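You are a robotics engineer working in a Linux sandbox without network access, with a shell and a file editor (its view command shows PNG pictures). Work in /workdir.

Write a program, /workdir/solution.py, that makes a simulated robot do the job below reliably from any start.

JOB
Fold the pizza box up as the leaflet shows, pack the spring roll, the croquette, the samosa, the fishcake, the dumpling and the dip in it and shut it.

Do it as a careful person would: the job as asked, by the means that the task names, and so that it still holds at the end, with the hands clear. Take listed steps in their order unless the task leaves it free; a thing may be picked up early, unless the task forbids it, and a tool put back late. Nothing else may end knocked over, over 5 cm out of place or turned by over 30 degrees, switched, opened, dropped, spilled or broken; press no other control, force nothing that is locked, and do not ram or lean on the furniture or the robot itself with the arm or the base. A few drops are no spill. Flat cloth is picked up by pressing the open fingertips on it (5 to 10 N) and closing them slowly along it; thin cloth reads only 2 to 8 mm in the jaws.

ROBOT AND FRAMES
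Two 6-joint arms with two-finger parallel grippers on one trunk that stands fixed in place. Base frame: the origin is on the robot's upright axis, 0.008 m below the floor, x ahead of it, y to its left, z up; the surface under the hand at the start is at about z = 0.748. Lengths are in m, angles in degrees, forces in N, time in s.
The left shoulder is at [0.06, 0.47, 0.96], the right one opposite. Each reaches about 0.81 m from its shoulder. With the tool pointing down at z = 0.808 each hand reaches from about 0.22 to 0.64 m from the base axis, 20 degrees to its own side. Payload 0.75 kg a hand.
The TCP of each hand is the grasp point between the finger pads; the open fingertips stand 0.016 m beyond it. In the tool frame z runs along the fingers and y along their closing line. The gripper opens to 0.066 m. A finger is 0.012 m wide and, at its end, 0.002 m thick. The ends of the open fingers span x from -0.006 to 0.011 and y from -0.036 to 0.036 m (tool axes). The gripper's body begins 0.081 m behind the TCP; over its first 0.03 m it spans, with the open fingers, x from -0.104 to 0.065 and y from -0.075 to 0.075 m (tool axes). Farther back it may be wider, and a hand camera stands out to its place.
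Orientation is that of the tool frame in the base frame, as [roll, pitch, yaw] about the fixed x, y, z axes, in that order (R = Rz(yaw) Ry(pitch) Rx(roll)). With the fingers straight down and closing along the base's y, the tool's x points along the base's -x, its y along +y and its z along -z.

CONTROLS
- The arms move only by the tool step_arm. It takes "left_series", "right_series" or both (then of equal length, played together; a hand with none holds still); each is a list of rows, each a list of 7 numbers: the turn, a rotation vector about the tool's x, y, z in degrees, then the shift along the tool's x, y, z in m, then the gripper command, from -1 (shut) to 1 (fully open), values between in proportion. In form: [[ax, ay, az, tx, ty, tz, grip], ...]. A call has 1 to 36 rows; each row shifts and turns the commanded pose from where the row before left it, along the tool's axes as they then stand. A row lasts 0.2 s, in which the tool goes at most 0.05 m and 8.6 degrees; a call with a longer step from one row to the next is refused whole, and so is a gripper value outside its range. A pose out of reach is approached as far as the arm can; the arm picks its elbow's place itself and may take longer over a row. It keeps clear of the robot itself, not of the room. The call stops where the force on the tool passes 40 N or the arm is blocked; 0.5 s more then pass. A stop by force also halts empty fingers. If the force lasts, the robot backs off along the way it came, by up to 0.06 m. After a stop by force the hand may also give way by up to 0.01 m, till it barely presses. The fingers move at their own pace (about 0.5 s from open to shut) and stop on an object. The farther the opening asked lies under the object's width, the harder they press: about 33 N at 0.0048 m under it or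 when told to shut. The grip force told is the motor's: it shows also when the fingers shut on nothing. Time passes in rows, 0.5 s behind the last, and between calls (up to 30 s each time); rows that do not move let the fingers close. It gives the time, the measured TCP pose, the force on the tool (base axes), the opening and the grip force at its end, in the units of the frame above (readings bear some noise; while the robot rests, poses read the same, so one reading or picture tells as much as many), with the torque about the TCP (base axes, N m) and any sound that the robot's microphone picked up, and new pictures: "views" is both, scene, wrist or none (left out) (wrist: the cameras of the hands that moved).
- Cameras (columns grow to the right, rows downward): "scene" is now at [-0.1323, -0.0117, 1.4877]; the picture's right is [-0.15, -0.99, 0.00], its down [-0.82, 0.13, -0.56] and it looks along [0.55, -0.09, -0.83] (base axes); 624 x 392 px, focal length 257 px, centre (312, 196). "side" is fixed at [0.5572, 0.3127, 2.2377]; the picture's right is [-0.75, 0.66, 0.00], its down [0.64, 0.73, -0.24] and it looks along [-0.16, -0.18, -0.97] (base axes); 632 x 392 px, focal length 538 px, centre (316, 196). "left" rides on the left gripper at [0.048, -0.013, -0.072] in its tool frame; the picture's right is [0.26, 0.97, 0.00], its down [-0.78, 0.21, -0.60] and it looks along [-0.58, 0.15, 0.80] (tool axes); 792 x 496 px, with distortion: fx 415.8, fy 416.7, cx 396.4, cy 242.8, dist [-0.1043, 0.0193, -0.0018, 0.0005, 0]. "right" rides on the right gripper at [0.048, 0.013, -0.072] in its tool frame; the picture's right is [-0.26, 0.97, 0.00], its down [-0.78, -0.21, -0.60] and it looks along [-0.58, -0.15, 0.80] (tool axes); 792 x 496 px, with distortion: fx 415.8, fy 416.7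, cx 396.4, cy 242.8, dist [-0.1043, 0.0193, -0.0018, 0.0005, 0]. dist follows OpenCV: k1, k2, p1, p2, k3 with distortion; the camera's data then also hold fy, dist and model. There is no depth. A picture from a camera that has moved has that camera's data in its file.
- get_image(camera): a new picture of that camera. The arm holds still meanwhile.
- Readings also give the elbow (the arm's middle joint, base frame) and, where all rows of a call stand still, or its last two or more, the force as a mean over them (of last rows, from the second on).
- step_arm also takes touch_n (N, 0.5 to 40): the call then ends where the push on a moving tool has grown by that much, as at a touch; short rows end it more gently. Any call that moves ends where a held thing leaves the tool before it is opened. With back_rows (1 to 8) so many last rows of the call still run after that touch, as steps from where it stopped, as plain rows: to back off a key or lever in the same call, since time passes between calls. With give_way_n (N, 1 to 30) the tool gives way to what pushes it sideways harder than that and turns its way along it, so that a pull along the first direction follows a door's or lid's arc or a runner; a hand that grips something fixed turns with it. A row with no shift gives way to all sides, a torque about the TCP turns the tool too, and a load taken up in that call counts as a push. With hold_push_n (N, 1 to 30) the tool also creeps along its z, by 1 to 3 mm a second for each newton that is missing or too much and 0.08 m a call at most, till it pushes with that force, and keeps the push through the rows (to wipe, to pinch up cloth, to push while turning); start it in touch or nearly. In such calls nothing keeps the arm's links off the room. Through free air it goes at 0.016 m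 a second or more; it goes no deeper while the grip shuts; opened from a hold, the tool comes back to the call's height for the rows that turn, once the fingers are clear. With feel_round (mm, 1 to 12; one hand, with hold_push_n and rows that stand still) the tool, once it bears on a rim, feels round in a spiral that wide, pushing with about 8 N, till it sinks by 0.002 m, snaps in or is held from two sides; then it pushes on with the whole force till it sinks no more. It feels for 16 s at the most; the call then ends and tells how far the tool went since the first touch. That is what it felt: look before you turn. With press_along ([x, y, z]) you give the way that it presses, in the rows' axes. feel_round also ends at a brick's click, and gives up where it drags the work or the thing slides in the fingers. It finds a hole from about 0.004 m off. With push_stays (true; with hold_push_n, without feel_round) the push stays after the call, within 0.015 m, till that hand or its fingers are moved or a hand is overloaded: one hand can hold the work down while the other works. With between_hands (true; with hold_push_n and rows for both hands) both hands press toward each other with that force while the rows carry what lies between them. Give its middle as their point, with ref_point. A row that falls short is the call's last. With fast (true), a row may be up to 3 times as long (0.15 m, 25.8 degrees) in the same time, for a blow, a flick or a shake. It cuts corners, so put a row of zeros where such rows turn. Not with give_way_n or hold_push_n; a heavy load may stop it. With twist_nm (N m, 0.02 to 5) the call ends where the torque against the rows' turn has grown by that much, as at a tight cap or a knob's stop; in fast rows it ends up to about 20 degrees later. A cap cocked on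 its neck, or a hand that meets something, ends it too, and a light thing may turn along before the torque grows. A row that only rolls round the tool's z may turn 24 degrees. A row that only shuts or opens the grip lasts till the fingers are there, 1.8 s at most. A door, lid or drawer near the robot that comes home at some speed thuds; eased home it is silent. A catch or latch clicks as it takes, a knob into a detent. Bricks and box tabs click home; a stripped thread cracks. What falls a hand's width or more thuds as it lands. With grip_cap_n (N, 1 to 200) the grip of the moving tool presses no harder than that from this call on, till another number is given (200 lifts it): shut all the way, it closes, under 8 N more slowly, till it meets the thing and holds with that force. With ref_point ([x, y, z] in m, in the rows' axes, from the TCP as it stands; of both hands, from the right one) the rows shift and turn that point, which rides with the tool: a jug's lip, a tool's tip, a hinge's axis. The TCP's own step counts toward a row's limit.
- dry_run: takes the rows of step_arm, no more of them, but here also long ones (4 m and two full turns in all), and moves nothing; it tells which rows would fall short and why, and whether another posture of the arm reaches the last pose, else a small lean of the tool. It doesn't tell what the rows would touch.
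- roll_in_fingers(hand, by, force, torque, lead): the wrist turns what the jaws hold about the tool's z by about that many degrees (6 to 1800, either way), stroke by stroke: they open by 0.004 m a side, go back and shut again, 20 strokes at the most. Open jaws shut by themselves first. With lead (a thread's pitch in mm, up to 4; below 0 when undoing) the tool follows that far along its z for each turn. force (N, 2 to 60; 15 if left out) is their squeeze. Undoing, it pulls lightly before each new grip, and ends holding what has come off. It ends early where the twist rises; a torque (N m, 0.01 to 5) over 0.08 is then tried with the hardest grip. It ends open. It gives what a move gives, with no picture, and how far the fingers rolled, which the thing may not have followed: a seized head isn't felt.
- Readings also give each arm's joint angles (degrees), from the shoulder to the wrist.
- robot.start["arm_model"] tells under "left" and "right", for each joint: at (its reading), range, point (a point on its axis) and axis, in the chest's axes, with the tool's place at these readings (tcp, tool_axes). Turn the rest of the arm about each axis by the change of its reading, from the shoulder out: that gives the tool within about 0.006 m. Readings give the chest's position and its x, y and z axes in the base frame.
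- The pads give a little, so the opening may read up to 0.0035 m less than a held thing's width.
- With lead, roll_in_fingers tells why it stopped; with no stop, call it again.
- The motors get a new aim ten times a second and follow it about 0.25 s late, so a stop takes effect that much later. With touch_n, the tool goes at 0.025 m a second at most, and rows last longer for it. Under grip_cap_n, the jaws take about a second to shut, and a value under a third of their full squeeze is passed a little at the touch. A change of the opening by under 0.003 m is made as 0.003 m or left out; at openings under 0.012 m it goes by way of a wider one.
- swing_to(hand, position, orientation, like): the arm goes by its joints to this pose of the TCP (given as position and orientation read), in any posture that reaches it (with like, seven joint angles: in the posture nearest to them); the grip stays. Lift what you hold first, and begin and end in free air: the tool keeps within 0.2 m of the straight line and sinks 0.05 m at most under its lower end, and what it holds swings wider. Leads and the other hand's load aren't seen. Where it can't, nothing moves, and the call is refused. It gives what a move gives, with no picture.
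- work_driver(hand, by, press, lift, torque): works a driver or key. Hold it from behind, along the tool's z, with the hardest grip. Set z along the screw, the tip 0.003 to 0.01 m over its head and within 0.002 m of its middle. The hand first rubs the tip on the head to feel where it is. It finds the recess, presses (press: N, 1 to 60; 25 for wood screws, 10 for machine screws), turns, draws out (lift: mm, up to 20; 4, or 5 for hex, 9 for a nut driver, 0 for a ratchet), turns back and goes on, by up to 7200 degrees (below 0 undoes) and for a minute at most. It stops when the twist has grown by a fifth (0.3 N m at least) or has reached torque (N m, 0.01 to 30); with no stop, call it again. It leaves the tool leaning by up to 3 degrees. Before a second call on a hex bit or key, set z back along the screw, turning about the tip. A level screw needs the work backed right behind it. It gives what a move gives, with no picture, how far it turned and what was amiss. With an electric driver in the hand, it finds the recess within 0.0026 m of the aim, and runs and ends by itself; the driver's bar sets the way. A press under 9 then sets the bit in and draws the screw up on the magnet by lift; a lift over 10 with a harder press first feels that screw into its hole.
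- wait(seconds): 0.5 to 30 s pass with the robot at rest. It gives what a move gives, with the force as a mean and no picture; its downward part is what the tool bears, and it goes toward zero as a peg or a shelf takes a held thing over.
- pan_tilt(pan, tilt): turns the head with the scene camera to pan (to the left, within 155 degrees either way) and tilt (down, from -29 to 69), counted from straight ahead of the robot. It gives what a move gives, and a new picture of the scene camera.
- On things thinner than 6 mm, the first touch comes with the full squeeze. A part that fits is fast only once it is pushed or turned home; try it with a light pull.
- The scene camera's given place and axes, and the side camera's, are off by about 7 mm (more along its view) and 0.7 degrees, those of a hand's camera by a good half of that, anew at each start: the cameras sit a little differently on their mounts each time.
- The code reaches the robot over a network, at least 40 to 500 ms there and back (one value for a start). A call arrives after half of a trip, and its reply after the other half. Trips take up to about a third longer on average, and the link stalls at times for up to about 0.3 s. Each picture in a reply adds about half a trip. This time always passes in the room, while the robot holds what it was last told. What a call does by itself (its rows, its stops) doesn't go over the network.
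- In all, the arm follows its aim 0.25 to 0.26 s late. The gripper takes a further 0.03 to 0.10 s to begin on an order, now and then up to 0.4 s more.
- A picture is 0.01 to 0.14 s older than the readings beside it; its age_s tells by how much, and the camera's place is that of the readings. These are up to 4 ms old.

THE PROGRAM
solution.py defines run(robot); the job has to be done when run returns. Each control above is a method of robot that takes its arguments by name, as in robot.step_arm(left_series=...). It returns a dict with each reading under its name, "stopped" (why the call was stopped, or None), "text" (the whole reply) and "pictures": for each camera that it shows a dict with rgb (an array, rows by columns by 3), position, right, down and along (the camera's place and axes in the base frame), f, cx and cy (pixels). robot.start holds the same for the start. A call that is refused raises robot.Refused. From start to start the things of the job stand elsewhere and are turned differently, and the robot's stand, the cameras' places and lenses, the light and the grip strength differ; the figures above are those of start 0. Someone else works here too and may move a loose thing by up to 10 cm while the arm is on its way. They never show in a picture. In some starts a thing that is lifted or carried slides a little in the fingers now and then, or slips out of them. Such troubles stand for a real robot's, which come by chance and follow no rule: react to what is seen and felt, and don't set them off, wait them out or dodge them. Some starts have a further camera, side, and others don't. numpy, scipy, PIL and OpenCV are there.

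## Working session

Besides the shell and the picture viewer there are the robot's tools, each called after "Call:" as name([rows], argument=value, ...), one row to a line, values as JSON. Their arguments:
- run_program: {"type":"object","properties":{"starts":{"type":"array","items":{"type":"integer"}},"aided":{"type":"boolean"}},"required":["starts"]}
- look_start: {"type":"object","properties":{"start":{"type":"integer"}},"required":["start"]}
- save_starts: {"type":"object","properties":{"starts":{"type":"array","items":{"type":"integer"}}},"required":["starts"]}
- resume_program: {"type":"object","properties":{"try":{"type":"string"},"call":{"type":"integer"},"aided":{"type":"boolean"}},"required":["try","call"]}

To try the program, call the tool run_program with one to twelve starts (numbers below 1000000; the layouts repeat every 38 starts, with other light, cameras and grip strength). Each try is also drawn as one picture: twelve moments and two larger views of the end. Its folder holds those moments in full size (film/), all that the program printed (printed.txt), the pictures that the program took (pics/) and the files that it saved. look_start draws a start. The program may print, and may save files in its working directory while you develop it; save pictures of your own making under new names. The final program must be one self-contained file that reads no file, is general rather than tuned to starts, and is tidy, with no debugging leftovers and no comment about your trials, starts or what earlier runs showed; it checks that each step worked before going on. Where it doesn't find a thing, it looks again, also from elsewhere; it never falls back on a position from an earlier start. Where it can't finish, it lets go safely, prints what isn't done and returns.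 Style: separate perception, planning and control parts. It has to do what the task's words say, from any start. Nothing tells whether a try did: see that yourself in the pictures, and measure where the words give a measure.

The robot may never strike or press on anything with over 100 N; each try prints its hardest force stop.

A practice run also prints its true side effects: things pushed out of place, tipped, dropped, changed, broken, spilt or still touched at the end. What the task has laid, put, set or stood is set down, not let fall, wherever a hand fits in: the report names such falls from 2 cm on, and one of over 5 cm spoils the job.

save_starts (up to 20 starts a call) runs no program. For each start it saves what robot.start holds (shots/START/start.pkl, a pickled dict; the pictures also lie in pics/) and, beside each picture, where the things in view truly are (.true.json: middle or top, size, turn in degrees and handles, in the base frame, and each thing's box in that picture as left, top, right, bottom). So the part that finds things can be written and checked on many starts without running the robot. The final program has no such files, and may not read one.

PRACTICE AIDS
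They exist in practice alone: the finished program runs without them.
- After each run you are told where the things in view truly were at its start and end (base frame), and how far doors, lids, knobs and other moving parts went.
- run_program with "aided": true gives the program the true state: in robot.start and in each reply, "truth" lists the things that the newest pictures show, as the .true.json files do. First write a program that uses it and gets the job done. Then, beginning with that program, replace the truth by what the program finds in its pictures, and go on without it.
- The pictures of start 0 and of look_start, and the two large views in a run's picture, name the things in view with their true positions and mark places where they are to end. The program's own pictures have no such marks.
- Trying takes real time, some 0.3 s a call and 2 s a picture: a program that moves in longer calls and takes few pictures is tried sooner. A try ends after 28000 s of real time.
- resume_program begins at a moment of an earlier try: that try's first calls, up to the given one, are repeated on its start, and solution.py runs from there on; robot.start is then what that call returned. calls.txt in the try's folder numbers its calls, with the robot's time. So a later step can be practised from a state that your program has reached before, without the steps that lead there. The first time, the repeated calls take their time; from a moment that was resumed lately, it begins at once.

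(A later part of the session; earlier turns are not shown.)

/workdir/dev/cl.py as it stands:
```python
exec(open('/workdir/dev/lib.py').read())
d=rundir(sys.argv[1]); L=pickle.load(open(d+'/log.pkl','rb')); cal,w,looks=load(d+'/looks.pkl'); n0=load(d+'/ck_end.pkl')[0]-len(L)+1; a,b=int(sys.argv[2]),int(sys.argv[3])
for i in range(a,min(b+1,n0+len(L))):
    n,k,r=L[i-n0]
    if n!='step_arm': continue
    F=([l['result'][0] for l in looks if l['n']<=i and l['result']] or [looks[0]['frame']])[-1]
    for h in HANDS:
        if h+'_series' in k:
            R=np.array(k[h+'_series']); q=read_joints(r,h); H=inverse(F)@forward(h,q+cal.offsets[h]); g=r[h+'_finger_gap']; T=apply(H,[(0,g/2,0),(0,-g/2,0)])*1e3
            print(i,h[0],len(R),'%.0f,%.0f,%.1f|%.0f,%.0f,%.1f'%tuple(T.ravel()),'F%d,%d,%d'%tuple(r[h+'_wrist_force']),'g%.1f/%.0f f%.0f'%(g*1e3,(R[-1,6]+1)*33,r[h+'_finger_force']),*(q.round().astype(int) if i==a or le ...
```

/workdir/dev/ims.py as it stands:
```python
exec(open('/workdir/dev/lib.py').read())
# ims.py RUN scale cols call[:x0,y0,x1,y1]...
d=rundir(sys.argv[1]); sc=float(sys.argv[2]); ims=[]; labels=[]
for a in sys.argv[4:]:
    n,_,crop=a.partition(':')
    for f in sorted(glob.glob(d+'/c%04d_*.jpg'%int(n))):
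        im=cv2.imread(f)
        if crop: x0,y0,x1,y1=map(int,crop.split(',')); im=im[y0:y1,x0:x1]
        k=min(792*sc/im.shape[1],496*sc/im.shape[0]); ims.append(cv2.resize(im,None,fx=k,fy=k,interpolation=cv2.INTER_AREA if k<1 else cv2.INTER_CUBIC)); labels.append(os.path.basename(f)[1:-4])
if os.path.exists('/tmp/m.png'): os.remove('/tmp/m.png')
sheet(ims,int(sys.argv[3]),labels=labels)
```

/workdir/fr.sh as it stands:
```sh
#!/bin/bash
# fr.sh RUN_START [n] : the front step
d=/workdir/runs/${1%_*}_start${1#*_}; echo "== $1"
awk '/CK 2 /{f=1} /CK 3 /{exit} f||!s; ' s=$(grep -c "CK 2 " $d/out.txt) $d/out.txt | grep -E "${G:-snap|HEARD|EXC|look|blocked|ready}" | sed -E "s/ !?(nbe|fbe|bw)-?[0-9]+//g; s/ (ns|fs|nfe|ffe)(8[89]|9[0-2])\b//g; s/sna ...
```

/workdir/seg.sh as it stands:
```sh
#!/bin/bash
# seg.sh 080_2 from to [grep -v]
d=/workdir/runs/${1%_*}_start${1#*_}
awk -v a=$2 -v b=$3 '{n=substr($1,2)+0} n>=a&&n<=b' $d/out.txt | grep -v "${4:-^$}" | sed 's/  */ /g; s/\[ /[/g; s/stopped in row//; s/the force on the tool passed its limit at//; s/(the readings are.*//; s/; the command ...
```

View /tmp/m.png

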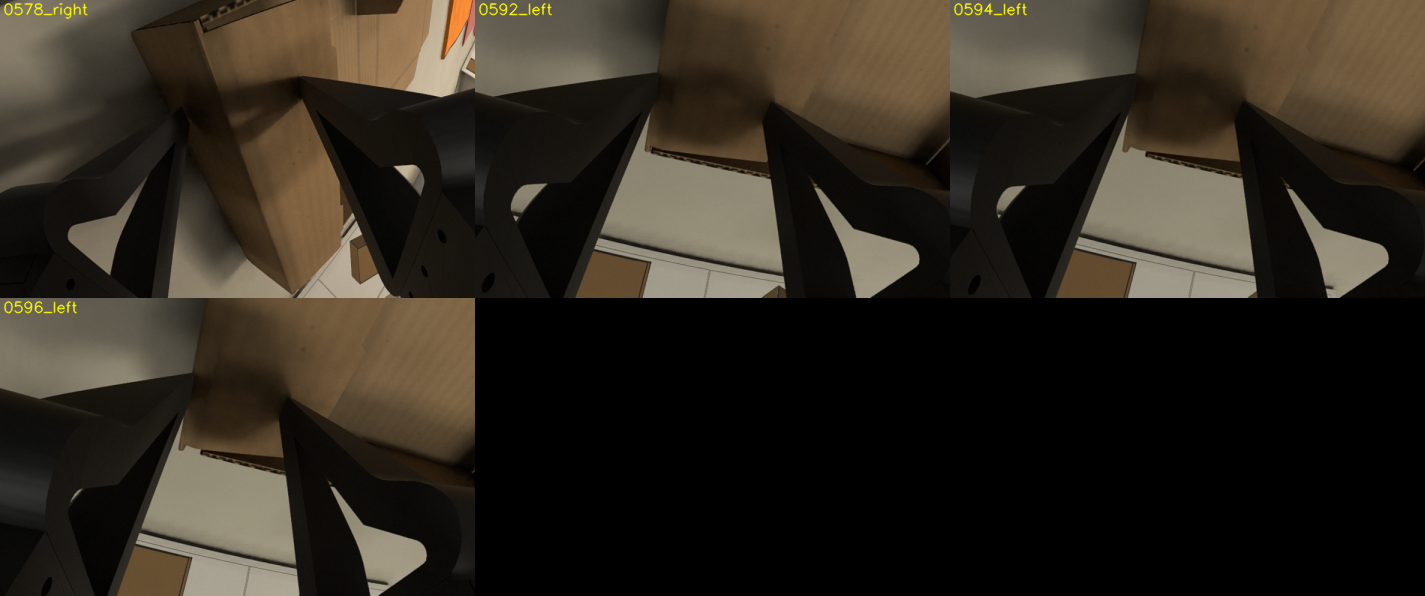

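```bash
cd /workdir; ./fr.sh 086_50 8,60; ./fr.sh 086_51 8,50; ./fr.sh 086_48 27,62
```

```text
== 086_50
[660] 271 y0 fw10 wt4 iw4 F0,0,1 g0.0
[662] 273 y1 fw47 wt15 iw10 F-3,-8,2 g0.0
[665] 273 y1 fw91 wt67 iw13 nfe113 ffe102 F-4,-10,8 g51.5
[671] look 44 err 0 -2 0 0.2 !ns=82/89 !nfe=93/108 !ffe=91/102
[678] 275 y0 fw89 wt83 iw12 nfe98 ffe100 F0,1,12 g43.8
[680] 276 y-1 fw82 wt92 iw12 F-2,1,21 g40.6
[682] 276 y-1 t3 fw82 wt91 iw18 F-15,9,31 g36.5
[683] EXC ('the left arm was stopped in row 3 (left hand): the force on the tool passed its limit at 40 N (the
[697] look 45 err -6 0 0 -0.4 fw=58 wt=-1 iw=74/24
[702] look 46 err -5 0 0 -0.5 !wt=-1/51 !iw=74/24
[714] look 47 err -3 -1 0 -0.0 !wt=-1/51 !iw=74/24 !ns=82/88
[714] ready r[-0.068,0] l[ns,-0.04,0,1] l[0.068,0] l[0,90]
[720] 283 y-2 t4 fw52 wt51 iw24 ns86 F3,-2,-2 g1.8
[723] 283 y-2 t4 fw52 wt51 iw24 ns86 F0,1,2 g0.0
[727] 282 y-2 fw52 wt51 iw24 F0,1,2 g0.0
[729] 282 y-2 fw52 wt51 iw24 F-3,-8,1 g0.0
[732] 282 y-2 fw91 wt60 iw28 nfe94 ffe96 F-4,-12,9 g52.6
[738] look 48 err -3 -2 0 0.5 !iw=12/29
[746] 288 y-2 fw88 wt66 iw41 ns86 nfe93 fs86 ffe93 F0,0,6 g43.1
[748] 288 y-2 fw90 wt85 iw42 nfe93 ffe93 F0,0,4 g40.0
[750] 289 y-2 fw88 wt95 iw47 F-3,2,5 g35.2
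[752] 288 y-1 fw89 wt96 iw55 F-6,4,2 g30.8
[754] 287 y-2 fw89 wt97 iw59 F-4,3,6 g28.2
[756] 287 y-1 fw89 wt94 iw66 F-6,5,7 g24.0
[759] 288 y-2 fw90 wt72 iw108 F6,-4,-2 g8.3
[761] 288 y-2 fw90 wt72 iw108 F6,-4,-3 g9.0
[763] 289 y-2 fw90 wt79 iw101 F1,-1,9 g9.1
[764] HEARD click, click
[765] 289 y-2 fw90 wt80 iw100 F0,-2,9 g9.0
[769] 290 y-2 fw90 wt80 iw99 F0,-1,-3 g65.8
[777] 290 y-2 fw90 wt90 iw90 F2,-1,25 g0.0
== 086_51
[612] 263 y-6 fw91 wt64 iw17 nfe109 ffe100 F-3,-12,8 g51.7
[618] look 42 err -3 4 1 0.3 !ns=78/89 !nfe=93/104 !ffe=92/99
[625] 265 y-6 fw91 wt79 iw17 nfe100 ffe99 F0,0,9 g44.3
[627] 265 y-6 fw91 wt98 iw21 nfe94 ffe94 F0,0,8 g40.3
[629] 265 y-6 fw91 wt98 iw39 nfe93 ffe93 F-3,2,7 g35.3
[631] 264 y-6 fw90 wt98 iw52 F-2,3,4 g30.2
[633] 263 y-6 fw90 wt98 iw57 F-4,4,5 g27.9
[635] 264 y-6 fw89 wt97 iw63 F-4,3,5 g24.1
[638] 266 y-6 fw90 wt71 iw109 F5,-5,-2 g8.6
[640] 266 y-6 fw90 wt72 iw109 F5,-4,-2 g8.4
[642] 266 y-6 fw90 wt72 iw108 F1,-1,13 g8.4
[644] 266 y-6 fw90 wt72 iw108 F0,-1,13 g8.4
[648] 268 y-6 fw90 wt70 iw108 F-1,0,-3 g65.9
[657] 268 y-6 fw90 wt70 iw108 F3,-4,21 g0.0
[666] 268 y-6 fw90 wt70 iw108 F1,-1,26 g0.0
[675] 268 y-6 fw90 wt71 iw107 F3,-2,27 g0.0
[684] look 43 err 1 3 1 -0.2 fw=85 wt=91/70 iw=90 !ns=78/88
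[689] look 44 err -2 5 1 -0.1 !wt=91/70 !iw=90/107 !ns=78/88
[699] look 45 err 1 4 1 -0.0 !wt=91/70 !iw=90/106 !ns=78/90
[699] ready r[-0.068,0] l[ns,-0.04,0,1] l[0.068,0] l[0,90]
[708] 271 y-6 t3 fw90 wt70 iw105 F2,-1,-3 g1.9
[711] 271 y-6 t3 fw90 wt70 iw105 F0,0,1 g0.0
[715] 270 y-6 fw53 wt53 iw62 ffe87 F0,1,2 g0.0
[717] 270 y-6 fw53 wt53 iw62 ffe87 F-4,-7,1 g0.0
[720] 278 y-4 fw91 wt49 iw57 nfe106 ffe98 F-8,-26,25 g51.7
[726] look 46 err -2 4 1 0.7 !wt=68/49 !iw=12/57 !ns=78/89 !nfe=93/104
[730] look 47 err 2 2 1 0.9 !wt=68/49 !iw=12/57 !ns=78/84
[738] 297 y-3 fw91 wt49 iw60 ns84 nfe96 fs84 ffe97 F1,-1,4 g43.0
[740] 297 y-2 fw91 wt52 iw77 ns85 nfe94 fs85 ffe94 F0,0,4 g40.1
[742] 298 y-2 fw91 wt53 iw92 ns86 fs86 F-2,2,7 g33.4
[744] 298 y-2 fw90 wt63 iw93 ns87 fs87 F-4,3,1 g29.6
[746] 298 y-2 fw90 wt67 iw92 F-5,5,3 g29.4
[748] 299 y-2 fw90 wt71 iw95 F-6,5,2 g21.6
[751] 295 y-1 t1 fw90 wt72 iw108 F6,-3,-3 g8.4
[753] 296 y-1 t1 fw90 wt72 iw108 F6,-4,-4 g9.0
[755] 298 y-2 fw90 wt76 iw105 F3,-2,7 g9.0
[757] 298 y-2 fw90 wt78 iw103 F2,-2,8 g9.0
[761] 298 y-2 fw90 wt78 iw101 F1,0,-3 g65.9
[765] HEARD click, click
[768] 298 y-2 fw90 wt90 iw89 F3,-1,28 g0.0
== 086_48
[703] blocked settle 3 3
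[709] look 46 err 0 -3 0 0.2 !wt=83/46 !iw=30/69 ns=85/84 fs=86/84
[714] look 47 err 1 0 0 -0.1 !wt=83/46 !iw=30/69
[724] look 48 err 5 -1 0 0.5 !wt=83/46 !iw=30/69
[724] ready r[-0.068,0] l[ns,-0.04,0,1] l[0.068,0] l[0,90]
[730] 293 y-7 t5 fw52 wt46 iw69 ns86 nfe87 F3,-3,-3 g1.8
[733] 293 y-7 t5 fw52 wt46 iw69 ns86 nfe87 F0,0,3 g0.0
[737] 292 y-6 fw52 wt46 iw69 nfe87 F0,0,2 g0.0
[739] 292 y-6 fw52 wt46 iw69 nfe87 F-3,-8,1 g0.0
[742] 293 y-6 fw88 wt44 iw66 ffe95 F-4,-14,5 g52.2
[748] look 49 err 2 -3 0 -0.5 !fw=90/82 !wt=68/44 !iw=12/69
[755] 299 y-5 fw81 wt44 iw69 ns85 fs85 F3,-2,9 g43.2
[757] 299 y-5 t2 fw81 wt45 iw70 ns85 fs85 F-5,2,23 g40.2
[759] 298 y-6 t8 fw83 wt35 iw87 ns86 fs86 F-13,7,32 g35.4
[761] 295 y-6 fw88 wt60 iw94 ns87 fs87 F-1,1,0 g30.6
[763] 295 y-6 fw88 wt62 iw96 ns87 fs87 F-1,1,1 g27.9
[765] 297 y-6 fw89 wt63 iw101 F-5,4,2 g22.2
[768] 298 y-6 fw90 wt68 iw112 F5,-5,-4 g8.4
[770] 298 y-6 fw90 wt68 iw112 F5,-4,-4 g8.4
[772] 299 y-6 fw90 wt69 iw111 F1,-1,9 g8.4
[774] 299 y-6 fw90 wt69 iw111 F1,0,7 g8.4
[778] 305 y-5 fw53 wt45 iw68 fs84 F0,-1,-2 g65.7
[786] 305 y-5 fw57 wt48 iw73 nfe95 ffe97 F4,-2,12 g0.0
[795] 305 y-6 fw53 wt48 iw73 nfe96 ffe97 F3,-1,21 g0.0
[805] 306 y-6 fw53 wt51 iw70 nfe99 ffe98 F5,-4,23 g0.0
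[814] look 50 err 0 0 0 -0.3 fw=49 wt=84 iw=31/70
[819] look 51 err 1 1 0 -0.5 !wt=84/47 !iw=31/70
[832] look 52 err 2 0 0 -0.0 !wt=84/47 !iw=31/70 ns=84/84 fs=86
[837] look 53 err 2 -1 0 -0.1 !wt=84/47 !iw=31/70
[848] look 54 err 6 -1 0 -0.3 !wt=84/47 !iw=31/70
[848] ready r[-0.068,0] l[ns,-0.04,0,1] l[0.068,0] l[0,90]
[857] 287 y-8 t5 fw52 wt47 iw70 ns86 nfe95 ffe95 F2,-2,-2 g1.8
[860] 287 y-8 t5 fw52 wt47 iw70 ns86 nfe95 ffe95 F0,0,1 g0.0
[865] 286 y-7 fw52 wt47 iw70 nfe95 ffe95 F0,0,1 g0.0
[867] 286 y-7 fw52 wt47 iw70 nfe95 ffe95 F-2,-8,1 g0.0
[870] 286 y-7 fw87 wt43 iw68 nfe95 ffe96 F-4,-13,5 g52.2
```

```bash
cd /workdir; python3 dev/cl.py 086_51 637 646;  python3 dev/cl.py 086_51 750 759; python3 dev/cl.py 086_48 767 776; python3 dev/cl.py 086_75 581 590; python3 dev/cl.py 086_50 758 767; grep -h -B3 -A1 "HEARD click" runs/08[2-5]*/out.txt | grep -v "^--" | sed -E "s/ !?(nbe|fbe|bw)-?[0-9]+//g; s/ (ns|fs|nfe|ffe)(8[89]|9[0-2])\b//g; s/snap [0-9]+ ([0-9]+) 7[0-9]+/\1/; s/ t0//" | head -70
```

```text
637 l 12 68,-99,11.3|68,-107,11.3 F5,-5,-2 g8.6/0 f22 -38 44 80 -3 53 -33 
639 l 5 68,-99,11.3|68,-108,11.3 F5,-4,-2 g8.4/8 f21 
641 l 5 69,-99,10.9|69,-107,11.0 F1,-1,13 g8.4/8 f21 
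643 r 24 -61,-704,301.5|5,-708,300.7 F3,0,1 g65.7/66 f0 
645 l 2 67,-97,11.7|67,-106,11.7 F3,-3,-3 g8.4/8 f21 
646 l 3 68,-69,12.5|68,-135,12.5 F5,-5,-2 g65.9/66 f0 
750 l 13 68,-99,8.9|68,-107,8.9 F6,-3,-3 g8.4/0 f33 -34 43 84 -3 51 -33 
752 l 5 68,-99,8.9|68,-108,8.9 F6,-4,-4 g9.0/8 f6 
754 l 5 64,-97,3.9|64,-106,3.9 F3,-2,7 g9.0/8 f6 
756 r 24 -111,-730,302.5|-45,-738,302.0 F2,-1,2 g65.7/66 f0 
758 l 2 63,-96,7.1|63,-105,7.0 F0,0,-3 g9.0/8 f6 
759 l 3 63,-68,8.8|63,-134,8.4 F-1,0,-2 g65.9/66 f0 
767 l 12 69,-97,9.3|69,-106,9.2 F5,-5,-4 g8.4/0 f19 -37 40 89 1 52 -29 
769 l 5 69,-97,9.3|69,-106,9.2 F5,-4,-4 g8.4/8 f19 
771 l 5 67,-96,7.4|67,-105,7.3 F1,-1,9 g8.4/8 f19 
773 r 26 -31,-727,292.1|35,-728,291.4 F3,-1,1 g66.0/66 f0 
775 l 2 67,-97,11.4|67,-105,11.3 F3,-2,-4 g8.4/8 f20 
776 l 3 67,-67,12.5|67,-133,12.4 F3,-3,-3 g65.7/66 f1 
581 l 11 71,-101,12.1|71,-109,12.1 F5,-4,-2 g8.4/0 f26 -38 48 70 -4 60 -30 
583 l 5 71,-101,12.1|71,-110,12.1 F5,-4,-2 g8.8/8 f7 
585 l 5 71,-101,10.3|71,-110,10.4 F3,-2,8 g9.0/8 f8 
587 r 24 -57,-689,297.6|9,-690,298.0 F3,0,2 g65.5/66 f0 
589 l 2 67,-98,11.0|67,-107,10.9 F0,0,-2 g9.0/8 f7 
590 l 3 68,-70,11.7|68,-136,11.4 F3,-2,-2 g65.9/66 f0 
758 l 12 71,-98,8.8|71,-106,8.8 F6,-4,-2 g8.3/0 f27 -35 45 79 -1 54 -35 
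760 l 5 70,-97,8.8|70,-106,8.8 F6,-4,-3 g9.0/8 f6 
762 l 5 69,-96,7.8|69,-105,7.8 F1,-1,9 g9.1/8 f6 
764 r 23 -123,-712,300.2|-58,-720,299.8 F4,0,1 g65.8/66 f0 
766 l 2 67,-95,7.8|67,-104,7.8 F2,-2,-4 g9.0/8 f6 
767 l 3 67,-67,9.0|67,-133,8.6 F0,-1,-3 g65.8/66 f0 
[572] 220 y0 fw90 wt73 iw108 F6,-5,-1 g8.4
[579] 218 y1 fw90 wt74 iw106 F0,3,10 g30.2
[582] 215 y2 t1 fw90 wt75 iw105 F4,8,17 g31.4
[583] HEARD click, click
[585] 213 y6 t11 fw90 wt85 iw95 F0,5,15 g31.6
[569] 223 y-1 fw89 wt93 iw68 F-5,6,5 g23.4
[572] 221 y0 fw90 wt76 iw105 F3,-4,-3 g8.4
[574] 221 y0 fw90 wt76 iw104 F6,-7,-2 g8.8
[575] HEARD click, click
[576] 223 y0 fw90 wt80 iw100 F1,-1,10 g8.8
[548] 249 y-9 fw90 wt75 iw106 F7,-6,-2 g8.3
[550] 249 y-9 fw90 wt75 iw105 F5,-5,-3 g8.7
[552] 251 y-9 fw90 wt78 iw103 F0,-1,8 g9.0
[553] HEARD click, click
[554] 251 y-9 fw90 wt80 iw100 F1,0,10 g9.0
[737] 237 y-2 fw89 wt96 iw64 F-3,5,6 g23.8
[740] 234 y0 fw90 wt74 iw107 F6,-6,-2 g8.4
[742] 235 y0 fw90 wt74 iw106 F5,-4,-2 g8.8
[743] HEARD click, click
[744] 236 y0 fw90 wt80 iw100 F0,0,10 g8.8
[627] 252 y1 fw90 wt75 iw105 F4,-4,-2 g8.3
[629] 252 y1 fw90 wt75 iw105 F0,-1,0 g8.8
[631] 252 y1 fw90 wt79 iw102 F2,-2,10 g8.8
[632] HEARD click, click
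[633] 252 y1 fw90 wt80 iw100 F0,-1,12 g8.8
[767] 178 y-41 fw90 wt74 iw106 F-3,3,9 g8.2
[770] 178 y-41 fw90 wt74 iw106 F-5,3,10 g8.2
[774] 175 y-41 fw90 wt75 iw104 F1,-1,-3 g65.5
[782] HEARD click, click
[785] 175 y-41 fw90 wt90 iw90 F2,-1,24 g0.0
[860] 296 y-6 fw89 wt74 iw97 F6,-3,-1 g14.8
[862] 297 y-5 fw90 wt74 iw107 F4,-3,-3 g8.6
[864] 297 y-5 fw90 wt74 iw106 F5,-4,-3 g9.0
[865] HEARD click, click
[866] 297 y-5 fw90 wt80 iw100 F0,0,8 g9.0
[644] 222 y1 fw90 wt73 iw107 F-1,0,12 g8.6
[646] 222 y1 fw90 wt75 iw105 F0,1,11 g8.6
[650] 224 y0 fw90 wt76 iw103 F2,-2,-1 g65.9
[658] HEARD click, click
[661] 224 y1 fw90 wt90 iw89 F-2,2,25 g0.0
[588] 249 y-8 fw90 wt74 iw107 F7,-6,-2 g8.3
[590] 249 y-8 fw90 wt74 iw106 F2,-2,-2 g8.7
[592] 249 y-8 fw90 wt79 iw101 F3,-2,11 g9.2
[593] HEARD click, click
[594] 249 y-8 fw90 wt80 iw100 F2,-3,10 g9.0
```

```bash
cd /workdir; S='s/ (nbe|fbe|fw|wt|iw)-?[0-9]+//g; s/ (ns|fs|nfe|ffe)(8[89]|9[0-2])\b//g; s/ t0//'; W=170 ./seg.sh 086_52 1425 1540 | sed -E "$S" | cut -c1-130 | head -40; echo; W=170 ./seg.sh 086_63 1025 1140 | sed -E "$S" | cut -c1-130 | tail -14;  W=170 ./seg.sh 086_75 1021 1140 | sed -E "$S" | cut -c1-130 | tail -13
```

```text
[1425] look 87 box 339 162 y0.1 err -3 2 0 0.1
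[1425] CK 13 t=2228 real=2824
[1432] look 88 box 338 162 y-0.3 err -4 2 0 -0.3
[1432] ready l[0,0] r[0,0]
[1441] snap 342 160 739 y0 bw51 l10 F1,0,1 g0.0
[1445] snap 342 159 739 y0 bw70 F3,1,-3 g0.0
[1448] snap 342 159 742 y0 t2 bw75 F-3,1,1 g15.5
[1451] snap 342 158 739 y0 bw88 F-3,0,3 g32.3
[1454] snap 342 158 739 y0 bw89 F-4,0,3 g49.5
[1457] snap 342 158 739 y0 bw88 l12 F-3,0,3 g66.0
[1460] snap 342 158 739 y0 bw91 l24 F2,3,-3 g66.0
[1463] snap 342 158 739 y-1 bw91 l62 lf76 F-1,2,-2 g66.0
[1464] pusher lag 3
[1471] look 89 box 336 160 y-0.2 err -6 2 0 0.8 l=65/64
[1475] snap 342 158 739 y-1 bw91 l64 lf76 fwg92 F-3,-4,-1 g62.0
[1478] snap 342 158 739 y-1 bw91 l69 lf76 F4,8,-1 g62.0
[1481] snap 343 161 739 y0 bw88 l75 lf87 F3,5,0 g36.3
[1484] snap 344 161 739 y0 bw86 l82 lf91 F0,-3,13 g30.7
[1487] snap 344 161 739 y0 bw86 l82 lf88 F-2,-7,5 g33.7
[1490] snap 344 161 739 y0 bw90 l80 lf73 F5,10,-1 g59.4
[1497] snap 343 160 739 y0 bw90 l87 lf36 F-2,0,5 g60.1
[1508] look 90 box 337 161 y0.0 err -6 1 0 0.0 bw=52/55 l=57/56 !lf=90/56
[1513] look 91 box 338 159 y-0.2 err -5 -1 0 -0.2 !bw=48/55 !lf=90/56
[1513] ready l[0,0] r[0,0]
[1522] snap 343 160 739 y0 bw55 F-2,-1,3 g0.0
[1526] snap 343 155 739 y0 bw65 F3,1,-4 g0.0
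[1529] snap 343 154 739 y0 bw80 F-1,0,1 g15.8
[1532] snap 343 154 739 y0 bw79 F-2,0,1 g32.7
[1535] snap 343 154 739 y0 bw71 F-2,0,2 g49.8
[1538] snap 343 154 739 y0 bw64 l56 F-2,0,3 g65.7

[1079] snap 335 89 749 y-9 bw91 l24 F1,4,-2 g66.0
[1082] snap 334 89 749 y-9 bw91 lf76 F0,3,-1 g65.8
[1083] pusher lag 2
[1090] look 67 box 338 91 y-8.4 err 4 1 -2 0.6 l=66/66
[1097] snap 334 90 749 y-9 bw91 l66 lf76 fwg93 F-3,-6,0 g61.6
[1100] snap 334 90 749 y-9 bw91 l74 lf76 F0,1,2 g61.8
[1103] snap 334 91 749 y-9 bw86 l81 lf92 F3,3,-1 g36.0
[1106] snap 335 92 749 y-9 bw87 l87 lf98 F0,0,2 g28.4
[1109] snap 335 92 749 y-9 bw87 l87 lf90 F-4,-7,1 g32.4
[1112] snap 335 92 749 y-9 bw87 l87 lf90 F4,7,-1 g60.4
[1119] snap 335 92 749 y-9 bw89 lf87 F-2,-2,6 g60.8
[1130] look 68 box 337 95 y-8.4 err 2 3 -2 0.6 bw=92/88 l=89/94
[1130] CK 14 t=2114 real=2604
[1130] CK end t=2114 real=2604
[1059] snap 364 124 741 y-8 bw91 l64 lf77 F-1,4,-2 g65.7
[1060] pusher lag 3
[1067] look 63 box 363 128 y-7.3 err -2 3 0 0.7 l=66/66 !fwg=86/93
[1074] snap 365 125 741 y-8 bw91 l66 lf77 F2,4,0 g61.9
[1077] snap 365 125 741 y-8 bw91 l70 lf77 F3,5,0 g62.2
[1080] snap 365 125 741 y-8 bw90 l75 lf102 F5,4,-1 g36.3
[1083] snap 365 125 741 y-8 bw89 l85 lf108 F1,0,3 g29.2
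[1086] snap 365 125 741 y-8 bw88 l85 lf92 F-4,-8,0 g32.3
[1089] snap 365 125 741 y-8 bw88 l85 lf92 F6,9,-2 g60.5
[1096] snap 365 125 741 y-8 bw90 lf88 F1,2,4 g60.5
[1108] look 64 box 365 127 y-7.5 err 0 2 0 0.5 bw=88/88 l=89/92
[1108] CK 14 t=1931 real=2466
[1108] CK end t=1931 real=2466
```

```bash
cd /workdir; python3 dev/cl.py 086_52 1472 1497;  python3 dev/cl.py 086_63 1095 1119; python3 dev/cl.py 086_75 1072 1096; python3 dev/ims.py 086_52 0.6 3 1474 1477 1480 1483 1486 1489
```

```text
1472 r 8 -0,-40,142.9|-1,-96,117.3 F-4,-8,0 g62.0/62 f0 61 45 56 10 58 56 
1473 r 1 -1,-38,144.4|-1,-94,118.3 F-3,-4,-1 g62.0/62 f0 
1476 r 12 -2,-56,108.5|-1,-112,81.9 F4,8,-1 g62.0/62 f0 
1479 r 5 3,-59,102.2|3,-90,82.9 F3,5,0 g36.3/36 f0 
1482 r 7 4,-62,85.4|4,-88,68.3 F0,-3,13 g30.7/30 f3 
1485 r 8 5,-60,85.1|5,-92,75.5 F-2,-7,5 g33.7/32 f1 
1488 r 5 -1,-63,76.3|-1,-120,60.5 F5,10,-1 g59.4/60 f0 
1491 r 4 0,-62,63.8|0,-118,42.8 F5,7,0 g59.4/60 f0 
1492 r 3 0,-63,62.1|0,-119,40.8 F1,4,1 g59.7/60 f1 
1493 r 3 -1,-66,61.0|-1,-122,40.6 F0,2,2 g59.7/60 f1 
1494 r 3 -2,-68,57.5|-2,-125,37.5 F-2,-2,4 g60.1/60 f2 
1095 r 1 -1,-37,143.4|-1,-93,117.7 F-3,-6,0 g61.6/62 f0 56 31 81 17 49 56 
1098 r 12 -1,-57,101.3|-1,-113,75.5 F0,1,2 g61.8/62 f0 
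1101 r 5 -0,-61,94.0|-0,-91,75.3 F3,3,-1 g36.0/36 f0 
1104 r 7 1,-66,71.8|1,-90,56.5 F0,0,2 g28.4/30 f2 
1107 r 9 -1,-63,71.7|-1,-94,63.3 F-4,-7,1 g32.4/32 f0 
1110 r 5 -1,-63,71.4|-1,-121,55.5 F4,7,-1 g60.4/60 f1 
1113 r 4 -0,-63,57.8|-0,-120,37.1 F4,6,-1 g60.4/60 f1 
1114 r 3 -2,-66,55.1|-1,-123,34.6 F0,1,0 g60.4/60 f0 
1115 r 3 -2,-68,52.9|-1,-125,32.6 F2,0,2 g60.4/60 f0 
1116 r 3 -3,-71,48.2|-3,-128,28.6 F-2,-2,5 g60.8/60 f2 
1072 r 1 1,-37,147.2|1,-93,120.8 F2,4,0 g61.9/62 f0 55 40 66 17 54 59 
1075 r 12 1,-57,109.1|2,-113,82.1 F3,5,0 g62.2/62 f0 
1078 r 5 3,-61,100.5|3,-92,81.2 F5,4,-1 g36.3/36 f0 
1081 r 7 3,-68,72.9|3,-92,57.2 F1,0,3 g29.2/30 f2 
1084 r 9 3,-66,72.6|3,-97,64.1 F-4,-8,0 g32.3/32 f0 
1087 r 5 2,-64,74.5|2,-123,58.1 F6,9,-2 g60.5/60 f0 
1090 r 4 2,-65,60.1|2,-122,39.0 F4,7,-1 g60.5/60 f0 
1091 r 3 2,-66,58.5|2,-123,37.5 F1,2,0 g60.5/60 f0 
1092 r 3 0,-69,55.7|0,-126,35.2 F1,2,1 g60.5/60 f0 
1093 r 3 -1,-74,46.5|-1,-131,27.5 F0,0,3 g60.5/60 f1 
```

View /tmp/m.png

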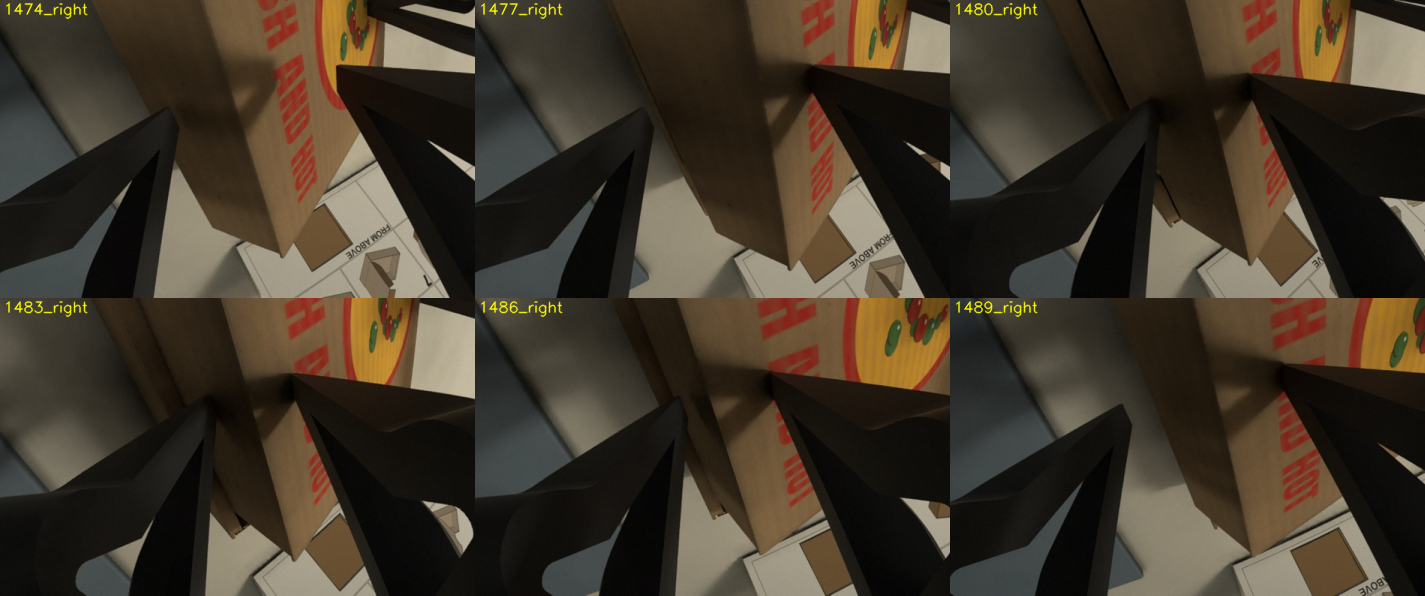

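```bash
cd /workdir; S='s/ (nbe|fbe|fw|wt|iw)-?[0-9]+//g; s/ (ns|fs|nfe|ffe)(8[89]|9[0-2])\b//g; s/ t0//'; W=200 ./seg.sh 086_52 1539 1640 | sed -E "$S" | cut -c1-160 | head -24; sed -n '/^def search_angles/,$p' src/c_see.py | head -150
```

```text
[1541] snap 343 154 739 y0 bw88 F3,2,-4 g66.0
[1544] snap 343 154 739 y-1 bw90 l66 lf56 F0,2,-3 g65.7
[1545] pusher lag 1
[1552] look 92 box 342 149 y-0.3 err -1 -5 0 0.7 l=75/72 !lf=90/56
[1557] snap 343 154 739 y-1 bw86 l72 lf56 fwg92 F-2,-3,0 g61.7
[1560] snap 343 154 739 y-1 bw86 l76 lf57 F4,8,-1 g62.0
[1563] snap 344 155 739 y-1 bw86 l78 lf72 F2,4,-2 g36.0
[1566] snap 345 157 739 y0 bw87 l82 lf74 F-1,-4,10 g30.0
[1569] snap 345 157 739 y0 bw88 l84 lf69 F-3,-8,6 g33.3
[1572] snap 345 157 739 y0 bw89 l82 lf68 F5,10,-2 g60.1
[1579] snap 345 156 739 y0 bw90 lf34 F2,3,4 g60.4
[1590] look 93 box 338 156 y0.2 err -6 1 0 0.2 bw=51/55 l=57/56 !lf=90/55
[1596] look 94 box 337 156 y-0.2 err -7 1 0 -0.2 !lf=90/55
[1596] ready l[0,180] r[0,0]
[1605] snap 344 155 739 y0 bw55 F0,-1,1 g0.0
[1609] snap 344 153 739 y0 bw63 F3,1,-4 g0.0
[1612] snap 345 151 739 y0 bw79 F0,0,2 g15.8
[1615] snap 345 151 739 y0 bw76 F-2,0,3 g32.7
[1618] snap 345 151 739 y0 bw69 F-3,0,3 g49.8
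[1621] snap 345 151 739 y0 bw63 l56 F-2,0,3 g65.7
[1624] snap 345 151 739 y0 bw85 F3,3,-4 g66.0
[1627] snap 345 151 739 y0 bw88 l66 lf55 F0,2,-3 g65.7
[1628] pusher lag 2
[1635] look 95 FAIL the box was not seen clearly box 337 156 y-0.2 err -8 5 0 -0.2 l=64/73 !lf=90/55
def search_angles(views, box, ranges):
    """Tries the angles in the ranges, crease by crease; creases that lie close one after another are tried together."""
    chains = [chain for chain in (FRONT, BACK) if set(chain) <= set(ranges)]
    for group in chains + [[name] for name in PANELS if name in ranges and name not in sum(chains, ())]:
        angles = np.array(list(product(*[np.arange(ranges[name][0], ranges[name][1] + 1, max(2.0, 4 * len(group) - 6))
                                         for name in group])))
        scores = contrast(views, box.folded(dict(zip(group, angles.T))), carried_by(group), len(group))
        box = box.folded(dict(zip(group, angles[scores.argmax()])))
    return box


def fit_box(views, world, box, names):
    """Fits the box's place and the named creases to the edges in the views, as the first view's hand has it.

    Gives the box, the share of its outline that was found, and for each crease the length of edge that bears it out.
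    """
    play = np.array([0.25, 0.25, 0.25, 0.002, 0.002, 0.002])
    spread = np.r_[0.01, 0.01, 3, [8] * len(names), play * (1, 1, 1, 0.25, 0.25, 0.25), np.tile(play, len(views) - 1)]
    eyes = [view.eye for view in views]

    def unpack(x):
        angles = {name: box.angles[name] + change for name, change in zip(names, x[3:])}
        guess = box.placed(box.frame @ flat_pose(x[0], x[1], 0, x[2])).folded(angles)
        steps = x[3 + len(names):].reshape(-1, 6)
        return World(guess, world.board, world.leaflet), [eye @ step_pose(step) for eye, step in zip(eyes, steps)]

    def match(x, metres):
        guess, looks = unpack(x)
        matches = [match_edges(view, eye, guess, PANELS, metres, 2) for view, eye in zip(views, looks)]
        scales = [0.7 + metres / 4 * view.pixels_a_metre(moved(guess.box.frames[edges.parts], edges.points), eye)
                  for view, eye, edges in zip(views, looks, matches)]
        return matches, np.concatenate(scales), np.concatenate([edges.weights for edges in matches])

    def offsets(x):
        guess, looks = unpack(x)
        return np.concatenate([misfit(view, eye, guess.box.frames, edges) for view, eye, edges in zip(views, looks, matches)])

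    x = np.zeros(len(spread))
    for metres in 0.008, 0.005, 0.003:
        matches, scales, weights = match(x, metres)
        x = least_squares(lambda x: np.r_[softened(offsets(x), scales) * weights * 0.7, x / spread], x,
                          x_scale=spread, max_nfev=6).x
    parts = np.concatenate([edges.parts for edges in matches])
    votes = np.where((weights > 0) & (abs(offsets(x)) < 2.2 * scales), 1, -1)
    support = {name: 0.006 * votes[np.isin(parts, [PARTS.index(part) for part in carried_by([name])])].sum() for name in names}
    return unpack(x)[0].box, (votes > 0).sum() / (len(votes) + 15), support


def track_box(views, world, ranges):
    """The box as the views show it, the creases named in ranges being sought anew; raises if they leave it in doubt."""
    def fit(metres, degrees):
        guess = search_place(views, world.box, set(PANELS) - carried_by(ranges), metres, degrees)
        return fit_box(views, world, search_angles(views, guess, ranges), loose)

    lid_is_up = sum(world.box.angles[name] for name in BACK) > 10
    loose = [name for name in PANELS if name in ranges or lid_is_up and name in BACK]
    fits = [fit(0, 0), fit(0.018, 6)]
    for enough, degrees in (0.7, 40), (0.6, 100):
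        if max(share for _, share, _ in fits) < enough:
            fits.append(fit(0.132, degrees))
    box, share, support = max(fits, key=lambda found: found[1])
    if share < 0.6:
        raise Setback("the box was not seen clearly")
    for name in set(ranges) - set(FRONT[1:]):
        if support[name] < 0.04:
            raise Setback(f"the {name} was not seen clearly")
    return box
```

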